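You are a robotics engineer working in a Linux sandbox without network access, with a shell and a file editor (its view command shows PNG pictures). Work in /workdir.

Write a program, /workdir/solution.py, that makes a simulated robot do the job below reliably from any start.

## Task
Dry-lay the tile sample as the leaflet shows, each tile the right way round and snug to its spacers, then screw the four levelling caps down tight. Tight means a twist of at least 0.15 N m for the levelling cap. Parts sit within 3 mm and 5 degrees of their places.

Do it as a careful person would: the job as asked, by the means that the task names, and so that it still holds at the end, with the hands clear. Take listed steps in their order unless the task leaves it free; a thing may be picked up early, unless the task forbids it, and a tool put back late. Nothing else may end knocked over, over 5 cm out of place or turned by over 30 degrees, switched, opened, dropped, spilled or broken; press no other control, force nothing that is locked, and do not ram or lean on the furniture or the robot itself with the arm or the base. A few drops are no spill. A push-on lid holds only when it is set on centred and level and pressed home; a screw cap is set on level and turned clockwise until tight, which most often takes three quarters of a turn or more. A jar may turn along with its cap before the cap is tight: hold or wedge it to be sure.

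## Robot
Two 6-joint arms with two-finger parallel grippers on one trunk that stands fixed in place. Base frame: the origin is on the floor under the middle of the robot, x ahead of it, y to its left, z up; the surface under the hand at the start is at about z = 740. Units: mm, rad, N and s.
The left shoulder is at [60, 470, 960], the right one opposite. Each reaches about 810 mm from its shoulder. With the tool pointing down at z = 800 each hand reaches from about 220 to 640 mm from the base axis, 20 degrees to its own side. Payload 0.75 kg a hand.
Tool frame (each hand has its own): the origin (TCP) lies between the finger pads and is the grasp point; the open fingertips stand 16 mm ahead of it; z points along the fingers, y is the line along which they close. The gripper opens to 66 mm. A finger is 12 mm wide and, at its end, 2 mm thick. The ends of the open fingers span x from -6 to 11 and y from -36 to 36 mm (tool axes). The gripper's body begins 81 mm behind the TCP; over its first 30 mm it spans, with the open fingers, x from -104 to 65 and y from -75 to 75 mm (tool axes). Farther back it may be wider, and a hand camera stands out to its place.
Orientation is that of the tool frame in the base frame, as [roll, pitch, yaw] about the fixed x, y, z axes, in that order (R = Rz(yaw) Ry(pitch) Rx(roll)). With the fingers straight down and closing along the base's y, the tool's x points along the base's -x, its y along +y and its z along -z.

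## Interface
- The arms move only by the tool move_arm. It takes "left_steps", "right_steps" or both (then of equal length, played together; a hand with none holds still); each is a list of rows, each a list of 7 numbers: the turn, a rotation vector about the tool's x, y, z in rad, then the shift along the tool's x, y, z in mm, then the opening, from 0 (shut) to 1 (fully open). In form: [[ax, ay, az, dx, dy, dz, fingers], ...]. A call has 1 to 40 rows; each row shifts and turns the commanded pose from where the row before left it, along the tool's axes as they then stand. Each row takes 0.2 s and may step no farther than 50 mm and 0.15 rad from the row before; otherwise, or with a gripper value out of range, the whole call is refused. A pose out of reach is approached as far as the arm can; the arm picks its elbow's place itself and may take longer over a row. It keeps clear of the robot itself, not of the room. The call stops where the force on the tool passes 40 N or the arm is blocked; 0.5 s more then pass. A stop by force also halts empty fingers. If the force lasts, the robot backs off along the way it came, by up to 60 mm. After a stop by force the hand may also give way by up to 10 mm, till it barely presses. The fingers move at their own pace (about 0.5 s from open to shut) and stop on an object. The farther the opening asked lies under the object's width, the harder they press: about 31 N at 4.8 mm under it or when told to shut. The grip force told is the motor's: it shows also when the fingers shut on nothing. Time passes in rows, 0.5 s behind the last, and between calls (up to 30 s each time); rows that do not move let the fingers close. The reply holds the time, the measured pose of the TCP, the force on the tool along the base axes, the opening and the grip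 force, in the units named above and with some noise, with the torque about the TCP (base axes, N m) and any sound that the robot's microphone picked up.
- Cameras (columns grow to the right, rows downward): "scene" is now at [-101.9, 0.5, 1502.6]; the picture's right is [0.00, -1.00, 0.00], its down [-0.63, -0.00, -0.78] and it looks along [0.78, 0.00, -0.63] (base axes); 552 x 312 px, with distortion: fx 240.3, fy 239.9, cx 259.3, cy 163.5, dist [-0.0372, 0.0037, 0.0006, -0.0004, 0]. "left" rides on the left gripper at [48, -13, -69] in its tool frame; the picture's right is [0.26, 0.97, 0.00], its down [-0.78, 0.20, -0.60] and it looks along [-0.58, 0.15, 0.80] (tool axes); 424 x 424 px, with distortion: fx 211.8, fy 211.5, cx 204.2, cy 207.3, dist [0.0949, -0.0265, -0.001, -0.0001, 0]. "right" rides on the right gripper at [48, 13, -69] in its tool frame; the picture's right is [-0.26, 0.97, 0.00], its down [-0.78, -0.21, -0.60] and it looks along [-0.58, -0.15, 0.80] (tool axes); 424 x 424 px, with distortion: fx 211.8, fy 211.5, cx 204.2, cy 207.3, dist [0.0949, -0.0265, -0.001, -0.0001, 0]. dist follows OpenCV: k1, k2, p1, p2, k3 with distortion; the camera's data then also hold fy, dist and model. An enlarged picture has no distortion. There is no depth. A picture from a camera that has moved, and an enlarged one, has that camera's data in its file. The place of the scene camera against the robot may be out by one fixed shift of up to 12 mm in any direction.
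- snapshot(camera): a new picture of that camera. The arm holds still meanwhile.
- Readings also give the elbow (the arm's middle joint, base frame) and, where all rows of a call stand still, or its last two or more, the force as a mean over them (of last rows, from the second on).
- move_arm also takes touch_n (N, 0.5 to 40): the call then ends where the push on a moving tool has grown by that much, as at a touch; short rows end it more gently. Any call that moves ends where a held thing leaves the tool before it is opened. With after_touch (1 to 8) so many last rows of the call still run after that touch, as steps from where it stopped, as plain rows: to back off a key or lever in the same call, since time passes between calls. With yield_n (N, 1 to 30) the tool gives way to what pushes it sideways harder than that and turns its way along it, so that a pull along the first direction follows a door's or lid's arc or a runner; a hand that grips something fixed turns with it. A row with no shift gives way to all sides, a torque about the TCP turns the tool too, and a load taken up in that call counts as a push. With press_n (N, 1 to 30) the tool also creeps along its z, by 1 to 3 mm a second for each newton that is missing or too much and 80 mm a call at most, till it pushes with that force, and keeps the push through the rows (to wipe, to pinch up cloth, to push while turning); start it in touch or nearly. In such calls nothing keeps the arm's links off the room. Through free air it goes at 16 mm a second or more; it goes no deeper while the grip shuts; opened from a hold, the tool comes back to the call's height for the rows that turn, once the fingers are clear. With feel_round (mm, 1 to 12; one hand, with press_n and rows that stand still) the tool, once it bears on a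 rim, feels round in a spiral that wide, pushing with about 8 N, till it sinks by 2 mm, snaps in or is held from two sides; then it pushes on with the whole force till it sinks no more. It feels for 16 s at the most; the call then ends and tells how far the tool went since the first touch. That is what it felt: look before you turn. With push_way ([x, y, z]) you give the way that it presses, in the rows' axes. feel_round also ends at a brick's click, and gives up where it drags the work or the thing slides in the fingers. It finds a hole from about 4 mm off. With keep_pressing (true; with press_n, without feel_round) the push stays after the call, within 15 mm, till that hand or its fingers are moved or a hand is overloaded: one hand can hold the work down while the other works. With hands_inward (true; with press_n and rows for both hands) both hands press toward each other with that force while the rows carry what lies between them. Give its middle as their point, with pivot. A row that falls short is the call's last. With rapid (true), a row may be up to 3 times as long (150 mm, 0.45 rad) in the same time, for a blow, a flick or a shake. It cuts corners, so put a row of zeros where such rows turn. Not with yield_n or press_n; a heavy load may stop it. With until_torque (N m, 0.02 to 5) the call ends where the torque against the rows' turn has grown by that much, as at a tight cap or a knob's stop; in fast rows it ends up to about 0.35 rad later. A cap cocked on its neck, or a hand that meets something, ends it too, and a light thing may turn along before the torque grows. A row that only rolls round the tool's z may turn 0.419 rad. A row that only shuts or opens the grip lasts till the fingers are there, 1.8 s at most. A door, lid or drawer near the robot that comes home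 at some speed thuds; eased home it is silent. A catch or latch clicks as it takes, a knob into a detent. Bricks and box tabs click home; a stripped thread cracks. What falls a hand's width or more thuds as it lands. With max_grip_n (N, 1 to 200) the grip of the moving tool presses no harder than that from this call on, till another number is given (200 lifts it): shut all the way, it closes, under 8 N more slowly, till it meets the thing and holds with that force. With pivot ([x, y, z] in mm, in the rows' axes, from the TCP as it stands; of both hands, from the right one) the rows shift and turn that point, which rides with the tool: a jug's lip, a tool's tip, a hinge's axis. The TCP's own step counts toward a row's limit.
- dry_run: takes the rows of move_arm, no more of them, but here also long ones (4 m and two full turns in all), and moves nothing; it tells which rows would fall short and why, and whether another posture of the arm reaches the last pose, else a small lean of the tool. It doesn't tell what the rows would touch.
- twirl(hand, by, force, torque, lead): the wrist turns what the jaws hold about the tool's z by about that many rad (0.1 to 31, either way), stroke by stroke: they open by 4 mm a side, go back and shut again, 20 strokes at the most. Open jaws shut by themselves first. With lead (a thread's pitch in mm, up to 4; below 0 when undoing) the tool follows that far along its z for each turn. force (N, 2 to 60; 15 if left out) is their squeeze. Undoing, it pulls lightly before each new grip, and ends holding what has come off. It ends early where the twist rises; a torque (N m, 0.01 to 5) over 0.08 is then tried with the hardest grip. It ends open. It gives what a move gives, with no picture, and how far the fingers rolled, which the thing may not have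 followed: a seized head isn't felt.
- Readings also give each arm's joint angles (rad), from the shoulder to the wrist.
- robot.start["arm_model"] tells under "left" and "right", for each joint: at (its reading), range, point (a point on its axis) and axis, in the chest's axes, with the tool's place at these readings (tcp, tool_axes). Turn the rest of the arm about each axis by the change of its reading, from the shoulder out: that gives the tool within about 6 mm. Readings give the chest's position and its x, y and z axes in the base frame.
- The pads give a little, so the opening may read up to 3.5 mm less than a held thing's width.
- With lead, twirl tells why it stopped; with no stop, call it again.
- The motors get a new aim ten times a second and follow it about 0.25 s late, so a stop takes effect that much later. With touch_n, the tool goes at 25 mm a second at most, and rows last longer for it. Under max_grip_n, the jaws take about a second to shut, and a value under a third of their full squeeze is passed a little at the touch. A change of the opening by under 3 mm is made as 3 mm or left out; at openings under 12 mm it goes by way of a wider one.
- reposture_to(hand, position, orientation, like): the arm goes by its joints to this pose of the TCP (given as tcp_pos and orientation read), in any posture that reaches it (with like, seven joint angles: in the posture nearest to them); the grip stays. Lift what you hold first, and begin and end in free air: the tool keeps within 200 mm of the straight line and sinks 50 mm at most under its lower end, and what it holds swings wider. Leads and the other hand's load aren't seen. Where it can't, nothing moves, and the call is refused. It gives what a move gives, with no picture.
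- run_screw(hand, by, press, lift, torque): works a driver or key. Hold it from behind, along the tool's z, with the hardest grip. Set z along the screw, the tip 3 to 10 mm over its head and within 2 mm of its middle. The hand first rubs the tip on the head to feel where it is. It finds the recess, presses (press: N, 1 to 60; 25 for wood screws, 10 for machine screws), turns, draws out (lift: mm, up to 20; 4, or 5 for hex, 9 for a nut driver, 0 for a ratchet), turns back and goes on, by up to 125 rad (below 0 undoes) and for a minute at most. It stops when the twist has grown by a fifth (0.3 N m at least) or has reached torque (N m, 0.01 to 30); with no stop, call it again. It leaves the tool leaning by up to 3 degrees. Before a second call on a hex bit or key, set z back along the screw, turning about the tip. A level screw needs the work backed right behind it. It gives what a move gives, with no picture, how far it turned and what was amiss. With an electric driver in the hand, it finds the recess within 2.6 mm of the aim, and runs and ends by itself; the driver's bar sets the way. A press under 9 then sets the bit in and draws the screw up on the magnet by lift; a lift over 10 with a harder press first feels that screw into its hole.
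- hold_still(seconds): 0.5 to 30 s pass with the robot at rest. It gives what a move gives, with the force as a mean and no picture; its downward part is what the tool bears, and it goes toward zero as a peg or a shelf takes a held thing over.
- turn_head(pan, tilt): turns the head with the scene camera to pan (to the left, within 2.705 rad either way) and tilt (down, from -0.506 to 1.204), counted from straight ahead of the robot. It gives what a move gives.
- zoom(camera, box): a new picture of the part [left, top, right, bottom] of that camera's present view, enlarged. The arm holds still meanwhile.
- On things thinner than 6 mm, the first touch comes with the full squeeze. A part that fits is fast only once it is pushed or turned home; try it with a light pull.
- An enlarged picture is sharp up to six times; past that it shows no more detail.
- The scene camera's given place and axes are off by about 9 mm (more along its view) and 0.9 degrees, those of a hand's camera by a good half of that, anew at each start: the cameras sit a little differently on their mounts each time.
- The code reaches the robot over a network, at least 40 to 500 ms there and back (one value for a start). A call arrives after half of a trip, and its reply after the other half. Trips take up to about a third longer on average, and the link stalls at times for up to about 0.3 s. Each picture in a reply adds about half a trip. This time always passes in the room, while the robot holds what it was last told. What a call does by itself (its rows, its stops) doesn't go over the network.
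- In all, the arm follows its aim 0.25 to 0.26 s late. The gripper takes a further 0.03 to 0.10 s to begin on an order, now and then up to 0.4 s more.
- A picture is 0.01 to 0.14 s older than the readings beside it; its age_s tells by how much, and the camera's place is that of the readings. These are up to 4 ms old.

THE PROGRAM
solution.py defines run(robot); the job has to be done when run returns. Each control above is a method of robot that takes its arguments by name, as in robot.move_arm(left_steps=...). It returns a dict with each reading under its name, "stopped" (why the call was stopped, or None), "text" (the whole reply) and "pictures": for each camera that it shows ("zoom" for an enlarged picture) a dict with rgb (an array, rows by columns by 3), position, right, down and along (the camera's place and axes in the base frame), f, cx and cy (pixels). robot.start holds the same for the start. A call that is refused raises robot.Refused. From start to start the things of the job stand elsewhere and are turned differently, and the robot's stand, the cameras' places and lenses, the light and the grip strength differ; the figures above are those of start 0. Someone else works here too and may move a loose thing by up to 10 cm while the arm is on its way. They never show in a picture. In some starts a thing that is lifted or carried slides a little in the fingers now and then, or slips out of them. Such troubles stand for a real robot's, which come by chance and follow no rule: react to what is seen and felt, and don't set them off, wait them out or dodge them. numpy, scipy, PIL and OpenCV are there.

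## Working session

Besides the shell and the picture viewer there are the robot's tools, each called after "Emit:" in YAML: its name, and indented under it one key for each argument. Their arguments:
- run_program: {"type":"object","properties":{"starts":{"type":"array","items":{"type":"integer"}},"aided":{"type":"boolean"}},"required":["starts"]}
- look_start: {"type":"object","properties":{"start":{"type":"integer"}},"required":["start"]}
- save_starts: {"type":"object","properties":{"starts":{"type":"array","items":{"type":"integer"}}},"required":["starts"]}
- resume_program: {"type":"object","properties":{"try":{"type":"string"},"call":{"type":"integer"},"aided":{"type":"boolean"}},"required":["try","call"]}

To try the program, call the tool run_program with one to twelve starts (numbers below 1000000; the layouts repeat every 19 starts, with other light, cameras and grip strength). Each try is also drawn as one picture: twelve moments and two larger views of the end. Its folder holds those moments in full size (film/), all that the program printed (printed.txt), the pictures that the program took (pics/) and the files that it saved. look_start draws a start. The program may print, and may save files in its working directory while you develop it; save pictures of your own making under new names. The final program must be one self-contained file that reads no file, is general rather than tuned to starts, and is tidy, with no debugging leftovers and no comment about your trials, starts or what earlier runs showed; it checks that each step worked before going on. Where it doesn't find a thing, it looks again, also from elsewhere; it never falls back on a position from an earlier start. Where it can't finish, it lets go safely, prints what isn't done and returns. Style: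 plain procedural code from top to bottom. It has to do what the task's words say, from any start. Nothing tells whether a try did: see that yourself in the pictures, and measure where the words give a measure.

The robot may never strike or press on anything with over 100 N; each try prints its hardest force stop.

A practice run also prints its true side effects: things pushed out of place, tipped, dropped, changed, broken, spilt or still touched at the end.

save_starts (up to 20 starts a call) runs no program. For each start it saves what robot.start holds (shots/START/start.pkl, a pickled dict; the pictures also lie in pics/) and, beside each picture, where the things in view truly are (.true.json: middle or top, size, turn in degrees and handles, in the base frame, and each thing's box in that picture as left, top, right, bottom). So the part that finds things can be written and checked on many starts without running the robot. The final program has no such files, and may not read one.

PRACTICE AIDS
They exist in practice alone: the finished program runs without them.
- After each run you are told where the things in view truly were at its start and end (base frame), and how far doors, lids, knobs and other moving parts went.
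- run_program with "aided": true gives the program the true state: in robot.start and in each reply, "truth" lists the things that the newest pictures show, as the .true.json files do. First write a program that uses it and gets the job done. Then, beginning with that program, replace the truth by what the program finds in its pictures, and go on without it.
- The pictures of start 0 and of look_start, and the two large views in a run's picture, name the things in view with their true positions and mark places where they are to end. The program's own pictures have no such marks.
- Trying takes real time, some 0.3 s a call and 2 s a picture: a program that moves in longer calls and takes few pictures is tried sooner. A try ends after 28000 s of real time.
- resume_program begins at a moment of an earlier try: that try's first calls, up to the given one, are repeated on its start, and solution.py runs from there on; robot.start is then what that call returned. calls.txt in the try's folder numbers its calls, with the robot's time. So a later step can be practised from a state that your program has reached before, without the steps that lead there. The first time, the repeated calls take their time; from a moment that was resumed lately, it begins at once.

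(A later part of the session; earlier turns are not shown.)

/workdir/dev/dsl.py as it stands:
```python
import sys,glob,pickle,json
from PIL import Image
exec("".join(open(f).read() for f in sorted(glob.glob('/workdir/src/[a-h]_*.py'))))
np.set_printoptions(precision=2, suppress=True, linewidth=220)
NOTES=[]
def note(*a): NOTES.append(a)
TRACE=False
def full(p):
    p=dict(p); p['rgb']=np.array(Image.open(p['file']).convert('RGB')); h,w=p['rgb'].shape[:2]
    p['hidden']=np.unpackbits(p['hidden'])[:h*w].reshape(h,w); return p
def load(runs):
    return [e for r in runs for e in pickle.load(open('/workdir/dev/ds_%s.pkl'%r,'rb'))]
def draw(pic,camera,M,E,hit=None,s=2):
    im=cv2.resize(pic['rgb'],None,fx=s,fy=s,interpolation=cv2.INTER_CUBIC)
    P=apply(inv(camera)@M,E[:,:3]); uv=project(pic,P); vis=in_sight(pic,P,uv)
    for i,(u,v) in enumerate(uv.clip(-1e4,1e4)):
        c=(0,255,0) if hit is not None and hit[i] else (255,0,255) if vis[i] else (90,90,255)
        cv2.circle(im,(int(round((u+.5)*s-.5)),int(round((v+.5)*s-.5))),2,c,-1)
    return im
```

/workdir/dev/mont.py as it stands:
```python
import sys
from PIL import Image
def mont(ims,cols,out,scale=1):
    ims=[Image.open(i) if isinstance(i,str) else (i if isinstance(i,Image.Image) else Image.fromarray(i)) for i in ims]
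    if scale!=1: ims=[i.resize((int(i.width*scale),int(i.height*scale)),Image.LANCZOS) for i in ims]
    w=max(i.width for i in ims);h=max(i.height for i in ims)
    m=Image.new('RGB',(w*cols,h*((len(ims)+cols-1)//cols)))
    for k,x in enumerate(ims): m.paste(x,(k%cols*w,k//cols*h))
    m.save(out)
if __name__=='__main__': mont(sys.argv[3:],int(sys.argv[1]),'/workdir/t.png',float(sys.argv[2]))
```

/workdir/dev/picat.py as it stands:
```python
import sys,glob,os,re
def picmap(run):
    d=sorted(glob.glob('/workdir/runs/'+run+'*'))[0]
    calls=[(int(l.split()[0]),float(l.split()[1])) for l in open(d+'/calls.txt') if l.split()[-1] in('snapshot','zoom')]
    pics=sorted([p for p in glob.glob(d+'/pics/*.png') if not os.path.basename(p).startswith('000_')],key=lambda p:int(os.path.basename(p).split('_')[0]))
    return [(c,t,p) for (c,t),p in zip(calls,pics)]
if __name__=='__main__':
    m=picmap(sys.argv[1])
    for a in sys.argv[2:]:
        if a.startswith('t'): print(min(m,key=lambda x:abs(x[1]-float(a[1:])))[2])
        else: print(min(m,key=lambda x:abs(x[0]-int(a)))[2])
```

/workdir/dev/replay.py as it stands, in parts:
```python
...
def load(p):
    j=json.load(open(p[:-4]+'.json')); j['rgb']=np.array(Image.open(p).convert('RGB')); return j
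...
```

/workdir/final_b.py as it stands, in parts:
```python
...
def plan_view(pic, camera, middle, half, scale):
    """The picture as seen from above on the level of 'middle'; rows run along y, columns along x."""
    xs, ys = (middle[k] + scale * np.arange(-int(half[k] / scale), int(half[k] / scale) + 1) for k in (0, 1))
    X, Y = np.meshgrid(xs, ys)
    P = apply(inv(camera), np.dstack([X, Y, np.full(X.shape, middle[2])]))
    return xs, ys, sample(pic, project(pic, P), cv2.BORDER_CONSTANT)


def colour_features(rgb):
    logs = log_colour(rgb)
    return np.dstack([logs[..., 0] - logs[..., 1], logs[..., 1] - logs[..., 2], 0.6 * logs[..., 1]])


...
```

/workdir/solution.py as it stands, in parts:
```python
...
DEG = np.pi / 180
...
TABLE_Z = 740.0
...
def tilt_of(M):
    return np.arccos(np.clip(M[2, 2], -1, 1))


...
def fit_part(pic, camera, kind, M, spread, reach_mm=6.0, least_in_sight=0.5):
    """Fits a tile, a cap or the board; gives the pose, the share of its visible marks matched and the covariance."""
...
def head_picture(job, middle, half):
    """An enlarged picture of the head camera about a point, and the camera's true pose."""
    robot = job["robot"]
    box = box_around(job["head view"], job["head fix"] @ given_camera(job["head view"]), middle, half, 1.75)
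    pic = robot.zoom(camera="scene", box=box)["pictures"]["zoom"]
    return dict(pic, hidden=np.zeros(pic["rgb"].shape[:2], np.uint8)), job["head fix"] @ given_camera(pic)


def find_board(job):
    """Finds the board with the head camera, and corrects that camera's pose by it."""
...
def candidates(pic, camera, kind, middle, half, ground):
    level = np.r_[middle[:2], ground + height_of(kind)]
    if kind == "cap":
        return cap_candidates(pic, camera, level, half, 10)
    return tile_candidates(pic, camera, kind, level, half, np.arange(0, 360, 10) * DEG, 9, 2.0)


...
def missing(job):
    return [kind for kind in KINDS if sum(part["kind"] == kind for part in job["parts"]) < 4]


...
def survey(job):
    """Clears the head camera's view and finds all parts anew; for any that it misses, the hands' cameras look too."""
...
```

View /workdir/t.png

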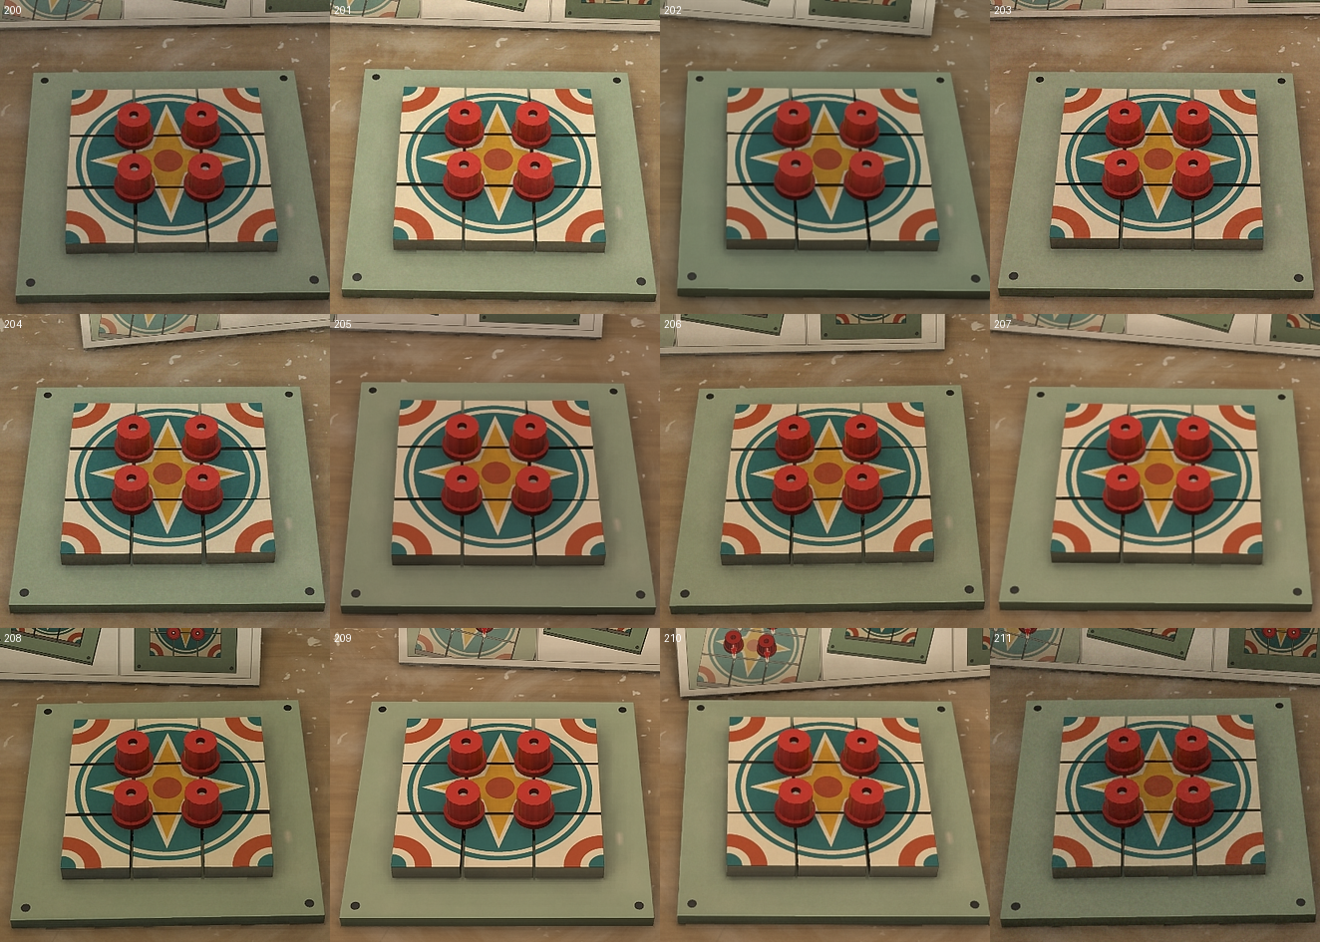

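View /workdir/runs/053_start204/film.png

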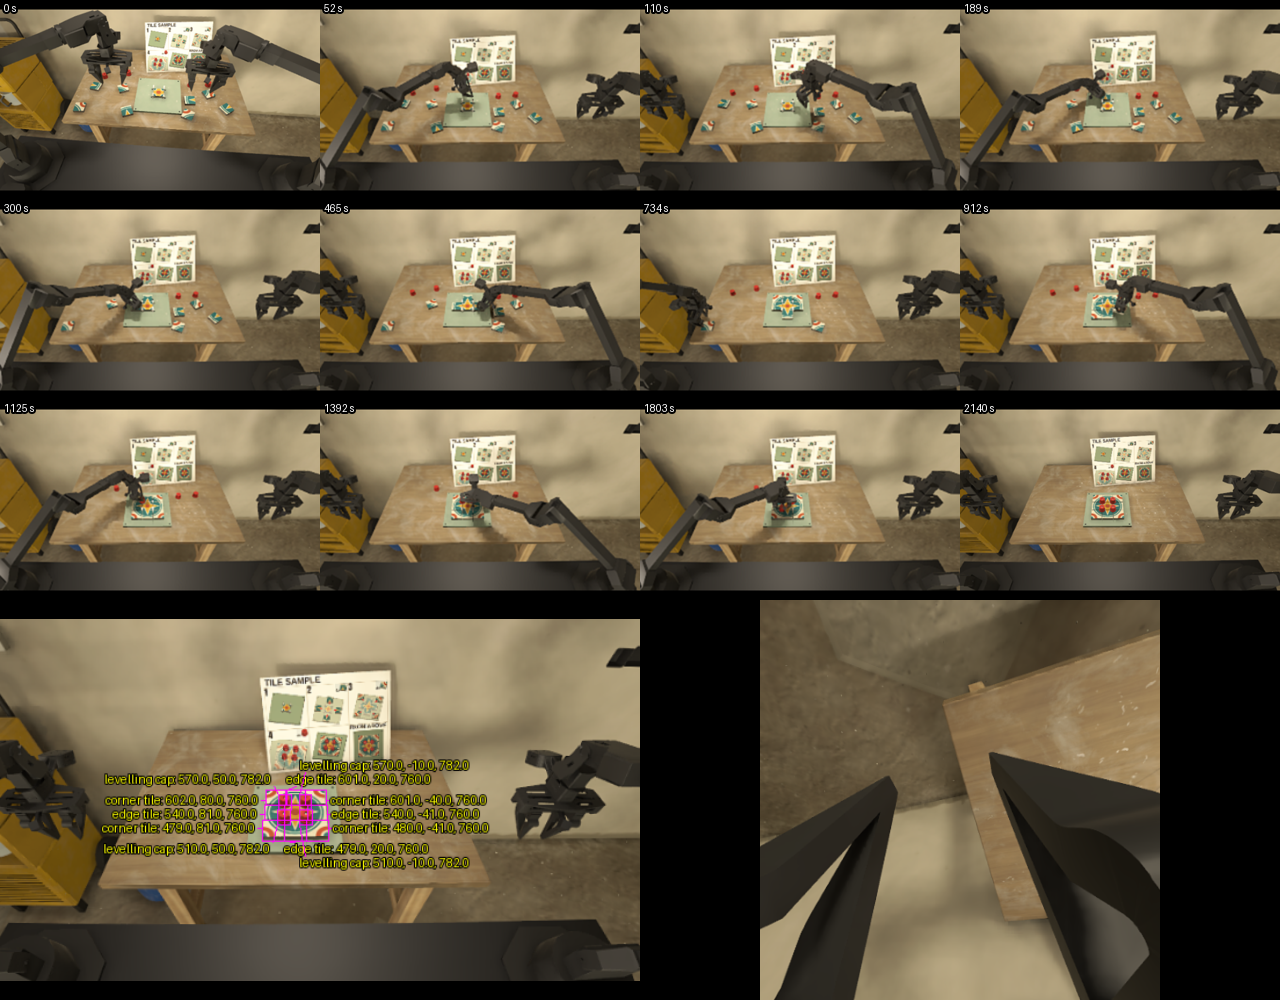

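Emit:
run_program:
  starts: [212,213,214,215,216,217,218,219,220,221,222,223]

```text
start 212: the program ran to its end; ended at 1700 s after 1082 calls; force stops 0; side effects: none; picture: runs/054_start212/film.png
truly, at the start (base frame, mm): edge tile middle [434.0, 231.0, 748.0], turned -165.0 degrees; corner tile middle [446.0, 325.0, 748.0], turned -62.0 degrees; edge tile middle [472.0, -257.0, 748.0], turned 176.0 degrees; corner tile middle [398.0, -139.0, 748.0], turned -132.0 degrees; edge tile middle [600.0, 364.0, 748.0], turned 153.0 degrees; corner tile middle [541.0, 241.0, 748.0], turned -35.0 degrees; edge tile middle [581.0, -196.0, 748.0], turned 142.0 degrees; corner tile middle [599.0, -388.0, 748.0], turned -107.0 degrees; levelling cap middle [711.0, 337.0, 754.0], turned 175.0 degrees; levelling cap middle [643.0, 198.0, 754.0], turned -157.0 degrees; levelling cap middle [690.0, -134.0, 754.0], turned -105.0 degrees; levelling cap middle [677.0, -255.0, 754.0], turned 145.0 degrees
truly, at the end (base frame, mm): edge tile middle [601.0, 20.0, 760.0], turned -90.0 degrees; corner tile middle [479.0, 80.0, 760.0], turned 90.0 degrees; edge tile middle [479.0, 20.0, 760.0], turned 90.0 degrees; corner tile middle [479.0, -41.0, 760.0], turned 180.0 degrees; edge tile middle [541.0, 81.0, 760.0], turned -1.0 degrees; corner tile middle [601.0, 80.0, 760.0], turned 0.0 degrees; edge tile middle [540.0, -41.0, 760.0], turned -180.0 degrees; corner tile middle [601.0, -41.0, 760.0], turned -89.0 degrees; levelling cap middle [510.0, 50.0, 782.0], turned 103.0 degrees; levelling cap middle [571.0, 50.0, 782.0], turned -159.0 degrees; levelling cap middle [510.0, -11.0, 782.0], turned -74.0 degrees; levelling cap middle [570.0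, -11.0, 782.0], turned -165.0 degrees
All eight tiles are laid and all four caps are tight.

start 213: the program ran to its end; ended at 1722 s after 996 calls; force stops 0; side effects: none; picture: runs/054_start213/film.png
truly, at the start (base frame, mm): edge tile middle [371.0, 174.0, 748.0], turned 126.0 degrees; corner tile middle [415.0, 321.0, 748.0], turned -85.0 degrees; edge tile middle [492.0, -377.0, 748.0], turned -41.0 degrees; corner tile middle [376.0, -140.0, 748.0], turned -84.0 degrees; edge tile middle [505.0, 405.0, 748.0], turned 77.0 degrees; corner tile middle [540.0, 250.0, 748.0], turned 178.0 degrees; edge tile middle [469.0, -182.0, 748.0], turned 51.0 degrees; corner tile middle [590.0, -253.0, 748.0], turned -11.0 degrees; levelling cap middle [580.0, 371.0, 754.0], turned -169.0 degrees; levelling cap middle [689.0, 202.0, 754.0], turned 85.0 degrees; levelling cap middle [693.0, -228.0, 754.0], turned -96.0 degrees; levelling cap middle [682.0, -350.0, 754.0], turned 141.0 degrees
truly, at the end (base frame, mm): edge tile middle [601.0, 20.0, 760.0], turned -90.0 degrees; corner tile middle [601.0, 82.0, 760.0], turned 0.0 degrees; edge tile middle [478.0, 20.0, 760.0], turned 91.0 degrees; corner tile middle [479.0, -41.0, 760.0], turned -180.0 degrees; edge tile middle [541.0, 81.0, 760.0], turned 0.0 degrees; corner tile middle [479.0, 80.0, 760.0], turned 91.0 degrees; edge tile middle [540.0, -41.0, 760.0], turned -180.0 degrees; corner tile middle [601.0, -41.0, 760.0], turned -90.0 degrees; levelling cap middle [570.0, 50.0, 782.0], turned -153.0 degrees; levelling cap middle [510.0, 50.0, 782.0], turned 51.0 degrees; levelling cap middle [510.0, -10.0, 782.0], turned -68.0 degrees; levelling cap middle [570.0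, -10.0, 782.0], turned -160.0 degrees
All eight tiles are laid and all four caps are tight.

start 214: the program ran to its end; ended at 1848 s after 1034 calls; force stops 0; side effects: none; picture: runs/054_start214/film.png
truly, at the start (base frame, mm): edge tile middle [435.0, 119.0, 748.0], turned -44.0 degrees; corner tile middle [512.0, 308.0, 748.0], turned -91.0 degrees; edge tile middle [404.0, -504.0, 748.0], turned 77.0 degrees; corner tile middle [389.0, -330.0, 748.0], turned 34.0 degrees; edge tile middle [426.0, 215.0, 748.0], turned -172.0 degrees; corner tile middle [555.0, 162.0, 748.0], turned -5.0 degrees; edge tile middle [537.0, -331.0, 748.0], turned 60.0 degrees; corner tile middle [509.0, -452.0, 748.0], turned -154.0 degrees; levelling cap middle [607.0, 334.0, 754.0], turned -64.0 degrees; levelling cap middle [558.0, 84.0, 754.0], turned -37.0 degrees; levelling cap middle [663.0, -248.0, 754.0], turned 63.0 degrees; levelling cap middle [729.0, -368.0, 754.0], turned -161.0 degrees
truly, at the end (base frame, mm): edge tile middle [540.0, -20.0, 760.0], turned 0.0 degrees; corner tile middle [601.0, -20.0, 760.0], turned 0.0 degrees; edge tile middle [541.0, -142.0, 760.0], turned -179.0 degrees; corner tile middle [480.0, -141.0, 760.0], turned -179.0 degrees; edge tile middle [479.0, -80.0, 760.0], turned 90.0 degrees; corner tile middle [479.0, -20.0, 760.0], turned 90.0 degrees; edge tile middle [601.0, -81.0, 760.0], turned -90.0 degrees; corner tile middle [601.0, -141.0, 760.0], turned -90.0 degrees; levelling cap middle [509.0, -111.0, 782.0], turned -92.0 degrees; levelling cap middle [509.0, -50.0, 782.0], turned -21.0 degrees; levelling cap middle [570.0, -50.0, 782.0], turned 110.0 degrees; levelling cap middle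 [570.0, -111.0, 782.0], turned -127.0 degrees
Trying anew: the edge is no longer where it was seen.
Trying anew: the cap is no longer where it was seen.
Trying anew: the cap is no longer where it was seen.
Trying anew: the cap is no longer where it was seen.
All eight tiles are laid and all four caps are tight.

start 215: the program ran to its end; ended at 1836 s after 944 calls; force stops 0; side effects: none; picture: runs/054_start215/film.png
truly, at the start (base frame, mm): edge tile middle [362.0, 140.0, 748.0], turned 0.0 degrees; corner tile middle [367.0, 355.0, 748.0], turned 149.0 degrees; edge tile middle [280.0, -300.0, 748.0], turned -126.0 degrees; corner tile middle [305.0, -212.0, 748.0], turned -97.0 degrees; edge tile middle [465.0, 259.0, 748.0], turned 119.0 degrees; corner tile middle [475.0, 170.0, 748.0], turned -170.0 degrees; edge tile middle [399.0, -244.0, 748.0], turned 118.0 degrees; corner tile middle [405.0, -386.0, 748.0], turned -8.0 degrees; levelling cap middle [572.0, 348.0, 754.0], turned -93.0 degrees; levelling cap middle [570.0, 272.0, 754.0], turned 170.0 degrees; levelling cap middle [520.0, -191.0, 754.0], turned -116.0 degrees; levelling cap middle [539.0, -252.0, 754.0], turned -96.0 degrees
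truly, at the end (base frame, mm): edge tile middle [440.0, 30.0, 760.0], turned 0.0 degrees; corner tile middle [380.0, 31.0, 760.0], turned 90.0 degrees; edge tile middle [501.0, -31.0, 760.0], turned -90.0 degrees; corner tile middle [379.0, -91.0, 760.0], turned -180.0 degrees; edge tile middle [379.0, -31.0, 760.0], turned 90.0 degrees; corner tile middle [501.0, 30.0, 760.0], turned 0.0 degrees; edge tile middle [440.0, -91.0, 760.0], turned -180.0 degrees; corner tile middle [501.0, -91.0, 760.0], turned -89.0 degrees; levelling cap middle [409.0, -61.0, 782.0], turned 163.0 degrees; levelling cap middle [410.0, 0.0, 782.0], turned 95.0 degrees; levelling cap middle [470.0, 0.0, 782.0], turned -129.0 degrees; levelling cap middle [470.0, -61.0, 782.0], turned -38.0 degrees
All eight tiles are laid and all four caps are tight.

start 216: the program ran to its end; ended at 1599 s after 975 calls; force stops 0; side effects: none; picture: runs/054_start216/film.png
truly, at the start (base frame, mm): edge tile middle [368.0, 139.0, 748.0], turned -114.0 degrees; corner tile middle [400.0, 303.0, 748.0], turned 13.0 degrees; edge tile middle [375.0, -381.0, 748.0], turned -158.0 degrees; corner tile middle [372.0, -196.0, 748.0], turned 177.0 degrees; edge tile middle [568.0, 351.0, 748.0], turned -150.0 degrees; corner tile middle [539.0, 162.0, 748.0], turned -178.0 degrees; edge tile middle [510.0, -211.0, 748.0], turned -94.0 degrees; corner tile middle [479.0, -375.0, 748.0], turned -48.0 degrees; levelling cap middle [603.0, 276.0, 754.0], turned 172.0 degrees; levelling cap middle [642.0, 174.0, 754.0], turned -117.0 degrees; levelling cap middle [610.0, -242.0, 754.0], turned 82.0 degrees; levelling cap middle [598.0, -330.0, 754.0], turned 47.0 degrees
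truly, at the end (base frame, mm): edge tile middle [490.0, 30.0, 760.0], turned 0.0 degrees; corner tile middle [551.0, 30.0, 760.0], turned 0.0 degrees; edge tile middle [490.0, -91.0, 760.0], turned -180.0 degrees; corner tile middle [429.0, -91.0, 760.0], turned 180.0 degrees; edge tile middle [429.0, -30.0, 760.0], turned 90.0 degrees; corner tile middle [429.0, 30.0, 760.0], turned 90.0 degrees; edge tile middle [551.0, -31.0, 760.0], turned -90.0 degrees; corner tile middle [551.0, -91.0, 760.0], turned -90.0 degrees; levelling cap middle [460.0, 0.0, 782.0], turned 146.0 degrees; levelling cap middle [459.0, -61.0, 782.0], turned 179.0 degrees; levelling cap middle [520.0, -61.0, 782.0], turned 123.0 degrees; levelling cap middle [520.0, 0.0, 782.0], turned 46.0 degrees
Trying anew: the right arm was stopped: stopped in row 4 (right hand): the held thing left the tool; the commanded pose is now the measured one.
Trying anew: the cap is no longer where it was seen.
All eight tiles are laid and all four caps are tight.

start 217: the program ran to its end; ended at 2288 s after 1190 calls; force stops 0; side effects: none; picture: runs/054_start217/film.png
truly, at the start (base frame, mm): edge tile middle [363.0, 166.0, 748.0], turned 59.0 degrees; corner tile middle [391.0, 360.0, 748.0], turned 89.0 degrees; edge tile middle [389.0, -340.0, 748.0], turned 32.0 degrees; corner tile middle [353.0, -237.0, 748.0], turned -139.0 degrees; edge tile middle [556.0, 355.0, 748.0], turned 94.0 degrees; corner tile middle [495.0, 227.0, 748.0], turned 40.0 degrees; edge tile middle [487.0, -210.0, 748.0], turned 101.0 degrees; corner tile middle [460.0, -453.0, 748.0], turned 74.0 degrees; levelling cap middle [616.0, 205.0, 754.0], turned -111.0 degrees; levelling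 cap middle [642.0, 114.0, 754.0], turned -174.0 degrees; levelling cap middle [595.0, -221.0, 754.0], turned -83.0 degrees; levelling cap middle [733.0, -289.0, 754.0], turned 21.0 degrees
truly, at the end (base frame, mm): edge tile middle [490.0, 30.0, 760.0], turned 0.0 degrees; corner tile middle [429.0, 31.0, 760.0], turned 90.0 degrees; edge tile middle [552.0, -30.0, 760.0], turned -90.0 degrees; corner tile middle [551.0, -91.0, 760.0], turned -89.0 degrees; edge tile middle [429.0, -30.0, 760.0], turned 90.0 degrees; corner tile middle [551.0, 32.0, 760.0], turned -1.0 degrees; edge tile middle [490.0, -91.0, 760.0], turned -180.0 degrees; corner tile middle [429.0, -91.0, 760.0], turned 180.0 degrees; levelling cap middle [520.0, -61.0, 782.0], turned -166.0 degrees; levelling cap middle [460.0, 0.0, 782.0], turned 146.0 degrees; levelling cap middle [520.0, 0.0, 782.0], turned -33.0 degrees; levelling cap middle [459.0, -61.0, 782.0], turned 39.0 degrees
Trying anew: the tile does not lie as expected.
All eight tiles are laid and all four caps are tight.

start 218: the program ran to its end; ended at 1700 s after 983 calls; force stops 0; side effects: none; picture: runs/054_start218/film.png
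truly, at the start (base frame, mm): edge tile middle [410.0, 189.0, 748.0], turned 92.0 degrees; corner tile middle [447.0, 407.0, 748.0], turned -49.0 degrees; edge tile middle [409.0, -328.0, 748.0], turned -88.0 degrees; corner tile middle [435.0, -213.0, 748.0], turned -48.0 degrees; edge tile middle [552.0, 288.0, 748.0], turned -5.0 degrees; corner tile middle [375.0, 97.0, 748.0], turned 79.0 degrees; edge tile middle [565.0, -231.0, 748.0], turned 34.0 degrees; corner tile middle [515.0, -334.0, 748.0], turned 74.0 degrees; levelling cap middle [619.0, 372.0, 754.0], turned 86.0 degrees; levelling cap middle [646.0, 237.0, 754.0], turned -95.0 degrees; levelling cap middle [647.0, -137.0, 754.0], turned 30.0 degrees; levelling cap middle [683.0, -308.0, 754.0], turned -123.0 degrees
truly, at the end (base frame, mm): edge tile middle [540.0, 81.0, 760.0], turned 0.0 degrees; corner tile middle [601.0, 80.0, 760.0], turned -1.0 degrees; edge tile middle [479.0, 20.0, 760.0], turned 90.0 degrees; corner tile middle [480.0, -41.0, 760.0], turned -179.0 degrees; edge tile middle [601.0, 20.0, 760.0], turned -90.0 degrees; corner tile middle [479.0, 80.0, 760.0], turned 91.0 degrees; edge tile middle [540.0, -41.0, 760.0], turned -180.0 degrees; corner tile middle [601.0, -41.0, 760.0], turned -90.0 degrees; levelling cap middle [571.0, 50.0, 782.0], turned 9.0 degrees; levelling cap middle [510.0, 50.0, 782.0], turned -104.0 degrees; levelling cap middle [570.0, -11.0, 782.0], turned 24.0 degrees; levelling cap middle [510.0, -11.0, 782.0], turned -67.0 degrees
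All eight tiles are laid and all four caps are tight.

start 219: the program ran to its end; ended at 1844 s after 973 calls; force stops 0; side effects: none; picture: runs/054_start219/film.png
truly, at the start (base frame, mm): edge tile middle [358.0, 186.0, 748.0], turned 146.0 degrees; corner tile middle [365.0, 330.0, 748.0], turned -38.0 degrees; edge tile middle [370.0, -387.0, 748.0], turned -30.0 degrees; corner tile middle [362.0, -235.0, 748.0], turned -108.0 degrees; edge tile middle [492.0, 328.0, 748.0], turned 78.0 degrees; corner tile middle [482.0, 198.0, 748.0], turned -108.0 degrees; edge tile middle [556.0, -254.0, 748.0], turned -111.0 degrees; corner tile middle [553.0, -380.0, 748.0], turned 130.0 degrees; levelling cap middle [610.0, 369.0, 754.0], turned 13.0 degrees; levelling cap middle [645.0, 209.0, 754.0], turned 16.0 degrees; levelling cap middle [635.0, -251.0, 754.0], turned 47.0 degrees; levelling cap middle [691.0, -322.0, 754.0], turned -20.0 degrees
truly, at the end (base frame, mm): edge tile middle [429.0, -30.0, 760.0], turned 90.0 degrees; corner tile middle [429.0, 31.0, 760.0], turned 90.0 degrees; edge tile middle [490.0, -91.0, 760.0], turned -180.0 degrees; corner tile middle [551.0, -91.0, 760.0], turned -89.0 degrees; edge tile middle [490.0, 31.0, 760.0], turned 0.0 degrees; corner tile middle [551.0, 30.0, 760.0], turned 0.0 degrees; edge tile middle [551.0, -30.0, 760.0], turned -90.0 degrees; corner tile middle [429.0, -90.0, 760.0], turned 180.0 degrees; levelling cap middle [520.0, 0.0, 782.0], turned -69.0 degrees; levelling cap middle [460.0, 0.0, 782.0], turned -41.0 degrees; levelling cap middle [520.0, -60.0, 782.0], turned 94.0 degrees; levelling cap middle [460.0, -60.0, 782.0], turned 39.0 degrees
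All eight tiles are laid and all four caps are tight.

start 220: the program ran to its end; ended at 1535 s after 907 calls; force stops 0; side effects: none; picture: runs/054_start220/film.png
truly, at the start (base frame, mm): edge tile middle [382.0, 210.0, 748.0], turned -22.0 degrees; corner tile middle [437.0, 409.0, 748.0], turned 67.0 degrees; edge tile middle [414.0, -426.0, 748.0], turned 89.0 degrees; corner tile middle [382.0, -244.0, 748.0], turned -40.0 degrees; edge tile middle [392.0, 307.0, 748.0], turned -156.0 degrees; corner tile middle [492.0, 168.0, 748.0], turned -142.0 degrees; edge tile middle [481.0, -256.0, 748.0], turned 5.0 degrees; corner tile middle [505.0, -396.0, 748.0], turned -2.0 degrees; levelling cap middle [517.0, 382.0, 754.0], turned -173.0 degrees; levelling cap middle [688.0, 240.0, 754.0], turned -138.0 degrees; levelling cap middle [588.0, -241.0, 754.0], turned -129.0 degrees; levelling cap middle [585.0, -423.0, 754.0], turned -49.0 degrees
truly, at the end (base frame, mm): edge tile middle [490.0, 31.0, 760.0], turned 0.0 degrees; corner tile middle [429.0, 30.0, 760.0], turned 91.0 degrees; edge tile middle [490.0, -91.0, 760.0], turned -180.0 degrees; corner tile middle [429.0, -91.0, 760.0], turned -180.0 degrees; edge tile middle [429.0, -31.0, 760.0], turned 90.0 degrees; corner tile middle [551.0, 30.0, 760.0], turned 0.0 degrees; edge tile middle [551.0, -31.0, 760.0], turned -91.0 degrees; corner tile middle [551.0, -91.0, 760.0], turned -90.0 degrees; levelling cap middle [460.0, 0.0, 782.0], turned 113.0 degrees; levelling cap middle [459.0, -61.0, 782.0], turned 165.0 degrees; levelling cap middle [520.0, 0.0, 782.0], turned -82.0 degrees; levelling cap middle [520.0, -61.0, 782.0], turned -62.0 degrees
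Trying anew: the edge is no longer where it was seen.
All eight tiles are laid and all four caps are tight.

start 221: the program ran to its end; ended at 2161 s after 1261 calls; force stops 0; side effects: none; picture: runs/054_start221/film.png
truly, at the start (base frame, mm): edge tile middle [384.0, 160.0, 748.0], turned -17.0 degrees; corner tile middle [367.0, 291.0, 748.0], turned 86.0 degrees; edge tile middle [392.0, -388.0, 748.0], turned -57.0 degrees; corner tile middle [445.0, -292.0, 748.0], turned 89.0 degrees; edge tile middle [564.0, 204.0, 748.0], turned 89.0 degrees; corner tile middle [481.0, 212.0, 748.0], turned 70.0 degrees; edge tile middle [527.0, -283.0, 748.0], turned 0.0 degrees; corner tile middle [502.0, -392.0, 748.0], turned 62.0 degrees; levelling cap middle [648.0, 272.0, 754.0], turned -114.0 degrees; levelling cap middle [548.0, 71.0, 754.0], turned -40.0 degrees; levelling cap middle [727.0, -294.0, 754.0], turned 140.0 degrees; levelling cap middle [620.0, -339.0, 754.0], turned 113.0 degrees
truly, at the end (base frame, mm): edge tile middle [540.0, -19.0, 760.0], turned 0.0 degrees; corner tile middle [479.0, -141.0, 760.0], turned 180.0 degrees; edge tile middle [540.0, -142.0, 760.0], turned -179.0 degrees; corner tile middle [479.0, -20.0, 760.0], turned 90.0 degrees; edge tile middle [478.0, -80.0, 760.0], turned 91.0 degrees; corner tile middle [602.0, -19.0, 760.0], turned 0.0 degrees; edge tile middle [601.0, -80.0, 760.0], turned -90.0 degrees; corner tile middle [602.0, -141.0, 760.0], turned -89.0 degrees; levelling cap middle [509.0, -50.0, 782.0], turned -178.0 degrees; levelling cap middle [509.0, -111.0, 782.0], turned 16.0 degrees; levelling cap middle [570.0, -111.0, 782.0], turned 168.0 degrees; levelling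 cap middle [570.0, -50.0, 782.0], turned 109.0 degrees
All eight tiles are laid and all four caps are tight.

start 222: the program ran to its end; ended at 1579 s after 978 calls; force stops 0; side effects: none; picture: runs/054_start222/film.png
truly, at the start (base frame, mm): edge tile middle [398.0, 181.0, 748.0], turned -61.0 degrees; corner tile middle [425.0, 291.0, 748.0], turned 95.0 degrees; edge tile middle [384.0, -305.0, 748.0], turned 157.0 degrees; corner tile middle [399.0, -202.0, 748.0], turned -149.0 degrees; edge tile middle [525.0, 349.0, 748.0], turned 27.0 degrees; corner tile middle [531.0, 257.0, 748.0], turned 3.0 degrees; edge tile middle [494.0, -151.0, 748.0], turned 0.0 degrees; corner tile middle [544.0, -328.0, 748.0], turned -177.0 degrees; levelling cap middle [679.0, 316.0, 754.0], turned 133.0 degrees; levelling cap middle [660.0, 218.0, 754.0], turned -166.0 degrees; levelling cap middle [712.0, -140.0, 754.0], turned -179.0 degrees; levelling cap middle [620.0, -164.0, 754.0], turned 176.0 degrees
truly, at the end (base frame, mm): edge tile middle [540.0, 81.0, 760.0], turned 0.0 degrees; corner tile middle [479.0, 80.0, 760.0], turned 91.0 degrees; edge tile middle [540.0, -41.0, 760.0], turned -180.0 degrees; corner tile middle [479.0, -41.0, 760.0], turned 180.0 degrees; edge tile middle [601.0, 20.0, 760.0], turned -90.0 degrees; corner tile middle [601.0, 81.0, 760.0], turned 0.0 degrees; edge tile middle [479.0, 20.0, 760.0], turned 90.0 degrees; corner tile middle [601.0, -40.0, 760.0], turned -89.0 degrees; levelling cap middle [510.0, 50.0, 782.0], turned 60.0 degrees; levelling cap middle [570.0, 50.0, 782.0], turned 147.0 degrees; levelling cap middle [510.0, -10.0, 782.0], turned 154.0 degrees; levelling cap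 middle [570.0, -10.0, 782.0], turned -144.0 degrees
Trying anew: the edge is no longer where it was seen.
All eight tiles are laid and all four caps are tight.

start 223: the program ran to its end; ended at 1591 s after 971 calls; force stops 0; side effects: none; picture: runs/054_start223/film.png
truly, at the start (base frame, mm): edge tile middle [406.0, 184.0, 748.0], turned -68.0 degrees; corner tile middle [411.0, 447.0, 748.0], turned -86.0 degrees; edge tile middle [463.0, -357.0, 748.0], turned 35.0 degrees; corner tile middle [407.0, -143.0, 748.0], turned -24.0 degrees; edge tile middle [576.0, 403.0, 748.0], turned 170.0 degrees; corner tile middle [573.0, 235.0, 748.0], turned -65.0 degrees; edge tile middle [508.0, -159.0, 748.0], turned 3.0 degrees; corner tile middle [567.0, -274.0, 748.0], turned -155.0 degrees; levelling cap middle [671.0, 372.0, 754.0], turned -95.0 degrees; levelling cap middle [711.0, 225.0, 754.0], turned -51.0 degrees; levelling cap middle [638.0, -173.0, 754.0], turned 155.0 degrees; levelling cap middle [649.0, -283.0, 754.0], turned -129.0 degrees
truly, at the end (base frame, mm): edge tile middle [540.0, 80.0, 760.0], turned 0.0 degrees; corner tile middle [479.0, 80.0, 760.0], turned 90.0 degrees; edge tile middle [540.0, -41.0, 760.0], turned -180.0 degrees; corner tile middle [601.0, -41.0, 760.0], turned -89.0 degrees; edge tile middle [601.0, 20.0, 760.0], turned -90.0 degrees; corner tile middle [601.0, 80.0, 760.0], turned 0.0 degrees; edge tile middle [479.0, 19.0, 760.0], turned 90.0 degrees; corner tile middle [479.0, -41.0, 760.0], turned 180.0 degrees; levelling cap middle [571.0, 50.0, 782.0], turned -157.0 degrees; levelling cap middle [510.0, -11.0, 782.0], turned -83.0 degrees; levelling cap middle [570.0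, -11.0, 782.0], turned 140.0 degrees; levelling cap middle [510.0, 50.0, 782.0], turned -129.0 degrees
Trying anew: the corner is no longer where it was seen.
All eight tiles are laid and all four caps are tight.
```

```bash
cd /workdir && python3 - <<'P'
import re,glob,json
L=[l.split() for l in open('runs/054_start214/calls.txt')]
# a failed look: zoom followed within a few calls by reposture_to
for i,l in enumerate(L):
    if l[3] in('zoom','snapshot') and i>0 and L[i-1][3]=='move_arm' and any(m[3]=='reposture_to' for m in L[i+1:i+6]) and L[i-2][3]=='zoom':
        print(' '.join(l), '|', [m[3] for m in L[i+1:i+8]])
P
ls runs/054_start214/pics/*.png | wc -l; grep -c . runs/054_start214/calls.txt
```

```text
200
1034
```

```bash
cd /workdir && python3 - <<'P'
L=[l.split() for l in open('runs/054_start214/calls.txt')]
s=''.join({'move_arm':'m','zoom':'Z','snapshot':'s','reposture_to':'R','hold_still':'h','turn_head':'t'}[l[3]] for l in L)
import re
for m in re.finditer(r'hZ+m{1,2}[Zs]m{1,4}R',s):
    print(m.start()+1,m.end(),m.group(),L[m.start()][1])
P
ls runs/054_start214/pics/*.png | sed 's/.*\///; s/.png//' | sort -n | tr '\n' ' '
```

```text
000_left 000_right 000_scene 006_scene 007_zoom 008_zoom 010_zoom 011_zoom 012_zoom 016_left 018_left 021_left 023_left 026_left 029_left 031_left 035_left 041_right 043_right 046_right 048_right 051_right 054_right 056_right 059_right 064_zoom 065_zoom 066_zoom 069_right 086_right 094_right 099_right 101_right 103_right 105_right 107_right 109_right 112_right 114_right 116_right 118_right 126_zoom 127_zoom 128_zoom 132_left 142_zoom 143_zoom 144_zoom 147_left 161_left 174_right 178_right 180_right 182_right 184_right 186_right 194_zoom 195_zoom 196_zoom 198_right 207_right 216_right 221_right 223_right 226_right 228_right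 230_right 232_right 234_right 236_right 243_zoom 244_zoom 245_zoom 248_left 256_left 263_right 268_right 270_right 272_right 274_right 276_right 278_right 280_right 287_zoom 288_zoom 289_zoom 292_left 303_left 308_left 311_left 313_left 315_left 317_left 319_left 321_left 323_left 331_zoom 332_zoom 333_zoom 335_right 345_right 351_right 356_right 358_right 360_right 363_right 370_zoom 371_zoom 372_zoom 374_left 384_left 389_left 393_left 395_left 397_left 405_zoom 406_zoom 407_zoom 409_right 417_right 424_right 429_right 431_right 433_right 440_zoom 441_zoom 442_zoom 445_zoom 452_zoom 453_right 479_right 571_zoom 572_zoom 573_zoom 575_zoom 583_zoom 584_right 615_right 716_zoom 717_zoom 718_zoom 720_zoom 726_zoom 727_left 762_right 852_zoom 853_zoom 854_zoom 856_zoom 864_zoom 874_zoom 875_zoom 876_zoom 877_zoom 878_zoom 879_zoom 880_zoom 882_left 884_left 886_left 888_right 890_right 892_right 896_zoom 905_zoom 906_zoom 907_zoom 908_zoom 909_zoom 911_zoom 912_zoom 914_left 916_left 918_left 920_right 922_right 924_right 928_zoom 937_zoom 938_zoom 939_zoom 940_zoom 941_zoom 942_zoom 943_zoom 945_left 947_left 950_left 952_right 954_right 956_right 960_zoom 969_zoom 970_zoom 971_zoom 973_zoom 979_zoom 980_right 1005_right 1096_zoom 
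```

```bash
cd /workdir && P=runs/054_start214/pics; python3 dev/mont.py 4 0.6 $P/853_zoom.png $P/854_zoom.png $P/856_zoom.png $P/864_zoom.png $P/875_zoom.png $P/876_zoom.png $P/896_zoom.png $P/907_zoom.png $P/928_zoom.png $P/939_zoom.png $P/960_zoom.png $P/971_zoom.png; python3 -c "
from PIL import Image; print(Image.open('t.png').size)"
```

```text
(1324, 762)
```

View /workdir/t.png

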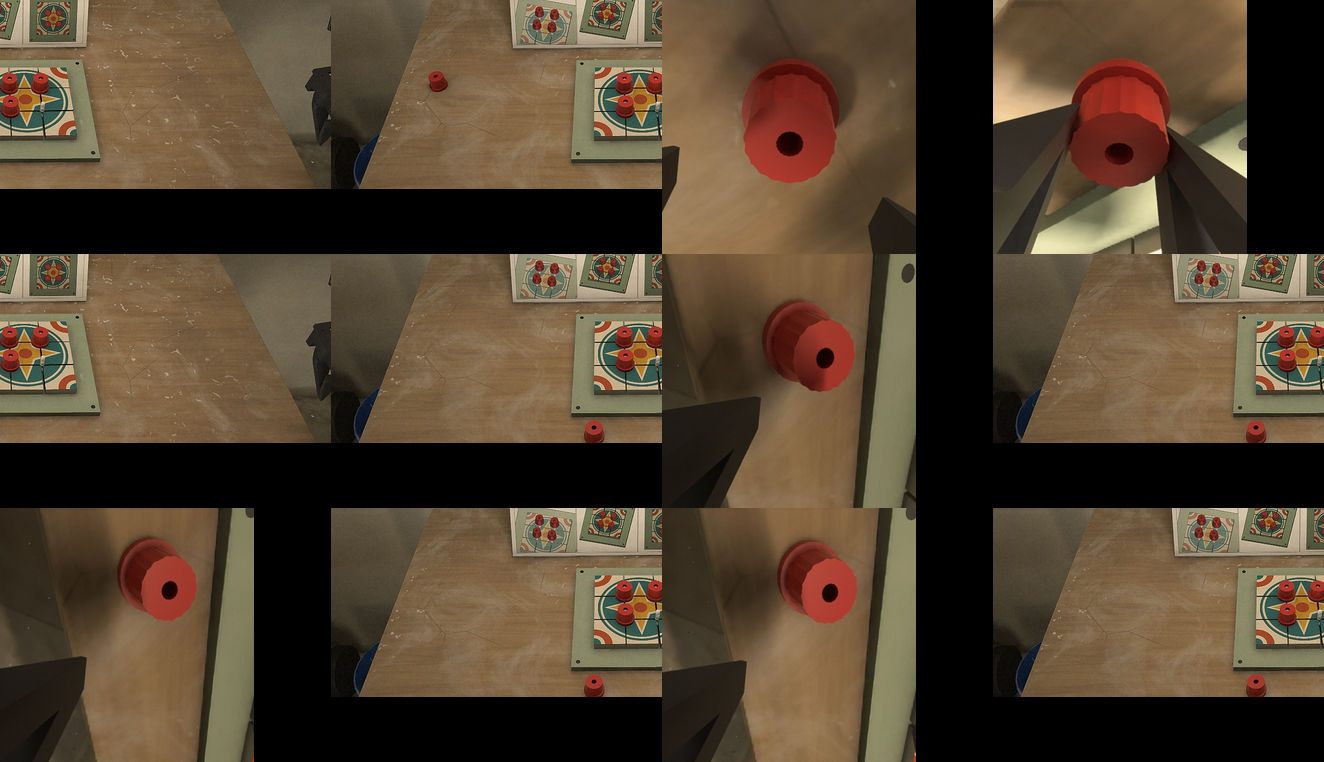

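```bash
cd /workdir && P=runs/054_start214/pics; python3 dev/mont.py 3 0.8 $P/874_zoom.png $P/876_zoom.png $P/877_zoom.png $P/878_zoom.png $P/006_scene.png $P/971_zoom.png; cat dev/hs.py; cat $P/877_zoom.json | head -50 | tr -d '\n '; ls runs/054_start214/film
```

```text
# helper: the head pictures of each survey of a run
exec(open('/workdir/dev/dsl.py').read())
import os,re
sys.path.insert(0,'/workdir/dev')
from picat import picmap
def loadpic(p):
    d=json.load(open(p[:-4]+'.json')); d['rgb']=np.array(Image.open(p).convert('RGB')); d['hidden']=np.zeros(d['rgb'].shape[:2],np.uint8); return d
def surveys(run):
    d=sorted(glob.glob('/workdir/runs/'+run))[0]
    calls=[l.split() for l in open(d+'/calls.txt')]
    pm={c:p for c,t,p in picmap(run)}
    out=[]
    for i,c in enumerate(calls):
        if c[-1]=='hold_still' and i+1<len(calls) and calls[i+1][-1]=='zoom':
            ps=[];j=i+1
            while j<len(calls) and calls[j][-1]=='zoom': ps.append(pm[int(calls[j][0])]); j+=1
            out.append(ps)
    return d,out
class Fake:
    def __init__(s,ps): s.ps=list(ps)
    def hold_still(s,**k): pass
    def zoom(s,**k):
        if not s.ps: raise StopIteration
        return {"pictures":{"zoom":loadpic(s.ps.pop(0))}}
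def getjob(d,ps):
    job=pickle.load(open(d+'/cycle0.pkl','rb')); job['robot']=Fake(ps); job['arms']={}; return job
{"position":[-110.4,0.1,1488.1],"right":[0.0007,-1.0,0.0],"down":[-0.7313,-0.0005,-0.682],"along":[0.682,0.0005,-0.7313],"f":719.6,"cx":-14.5,"cy":55.9,"age_s":0.101}00_0s.png
01_55s.png
02_99s.png
03_176s.png
04_299s.png
05_420s.png
06_645s.png
07_852s.png
08_1051s.png
09_1296s.png
10_1514s.png
11_1848s.png
```

View /workdir/t.png

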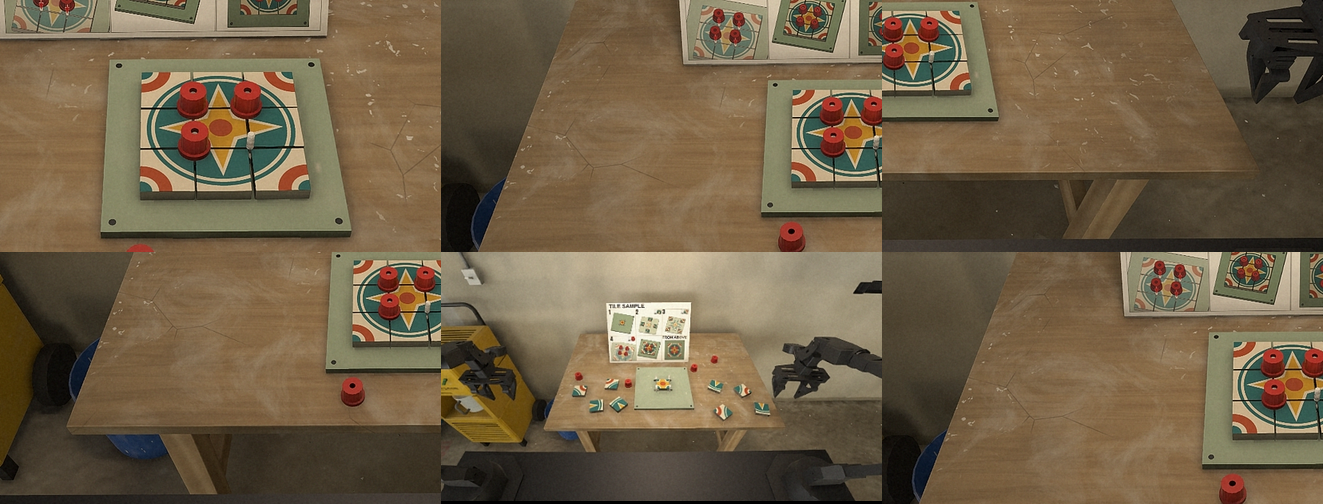

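```bash
cd /workdir && cat > dev/o214.py <<'E'
import json,sys,glob
from PIL import Image
exec(open('/workdir/solution.py').read())
np.set_printoptions(precision=2,suppress=True,linewidth=200)
D='/workdir/runs/054_start214/pics/'
def lp(n):
    d=json.load(open(D+n+'.json')); d['rgb']=np.array(Image.open(D+n+'.png').convert('RGB')); return d
class Fake:
    def __init__(s,ps): s.ps=list(ps)
    def hold_still(s,**k): pass
    def turn_head(s,**k): pass
    def snapshot(s,**k): return {"pictures":{"scene":lp(s.ps.pop(0))}}
    def zoom(s,**k): return {"pictures":{"zoom":lp(s.ps.pop(0))}}
job={"robot":Fake(['006_scene','007_zoom','008_zoom']),"arms":{},"parts":[],"unconfirmed":[]}
find_board(job); print(job['board'][:3,3])
for names in (['874','875','876','877','878','879','880'],['969','970','971']):
    job['robot']=Fake([n+'_zoom' for n in names]); survey(job)
    for p in job['parts']:
        if p['kind']=='cap': print(p['kind'],p['pose'][:3,3],p['place'],p['askew'],round(p['share'],2),round(tilt_of(p['pose'])/DEG))
    print(missing(job), len(job['robot'].ps))
c=job['board'][:3,3]
for n,(x,y) in (('876',(20,280)),('878',(-150,280)),('971',(20,280))):
    job['robot']=Fake([n+'_zoom']); mid=c+(x,y,-10)
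    pic,cam=head_picture(job,mid,185)
    for g in candidates(pic,cam,'cap',mid,(290,300),TABLE_Z):
        M,sh,_=fit_part(pic,cam,'cap',g,(6,6,0,0,0,0)); print(n,g[:3,3],M[:3,3],round(sh,2))
E
python3 dev/o214.py
```

```text
[550.72 -68.5  768.  ]
cap [581.15 -37.89 796.33] 0 False 1.86 0
cap [520.13 -38.13 796.32] 1 False 1.81 0
cap [581.33 -98.98 796.45] 3 False 1.86 0
cap [350.28  15.88 786.9 ] None True 0.42 33
[] 0
cap [581.15 -37.88 796.32] 0 False 1.86 0
cap [520.12 -38.13 796.32] 1 False 1.81 0
cap [581.32 -98.99 796.45] 3 False 1.87 0
cap [378.61  19.39 768.  ] None False 0.88 0
[] 0
876 [ 608.72 -102.5   768.  ] [ 608.9  -102.21  768.  ] 0.77
876 [608.72 -38.5  768.  ] [608.51 -39.06 768.  ] 0.77
876 [544.72 -39.5  768.  ] [544.5 -39.2 768. ] 0.66
876 [396.72  16.5  768.  ] [396.69  20.19 768.  ] 0.2
876 [368.72  16.5  768.  ] [367.69  16.41 768.  ] 0.22
878 [ 608.72 -102.5   768.  ] [ 609.36 -102.52  768.  ] 0.78
878 [608.72 -39.5  768.  ] [608.96 -39.06 768.  ] 0.78
878 [545.72 -39.5  768.  ] [545.29 -39.09 768.  ] 0.72
878 [393.72  17.5  768.  ] [396.96  19.96 768.  ] 0.17
878 [364.72  17.5  768.  ] [365.8   17.56 768.  ] 0.14
971 [ 608.72 -102.5   768.  ] [ 608.91 -102.24  768.  ] 0.76
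971 [544.72 -39.5  768.  ] [544.53 -39.22 768.  ] 0.68
971 [608.72 -38.5  768.  ] [608.43 -39.03 768.  ] 0.79
971 [380.72  17.5  768.  ] [378.61  19.39 768.  ] 0.88
```

```bash
cd /workdir && cat >> dev/o214.py <<'E'
rows=[]
for n,(x,y) in (('876',(20,280)),('878',(-150,280)),('971',(20,280))):
    job['robot']=Fake([n+'_zoom']); mid=c+(x,y,-10)
    pic,cam=head_picture(job,mid,185)
    xs,ys,rgb=plan_view(pic,cam,np.array([378.,19,768]),(60,60),1.0)
    f=colour_features(rgb)[...,0]
    red=f>0.95
    print(n,red.sum(),np.median(f[red]),np.median(f[~red&(rgb.max(2)>30)]))
    rows.append(np.hstack([rgb,np.dstack([red*255]*3),np.dstack([np.clip(f*128,0,255)]*3)]))
Image.fromarray(np.vstack(rows).astype(np.uint8)).resize((363*2,363*2),0).save('t.png')
E
python3 dev/o214.py | tail -3
```

```text
876 771 1.0049934 0.20548654
878 802 1.0081648 0.21606731
971 761 1.0099115 0.20609021
```

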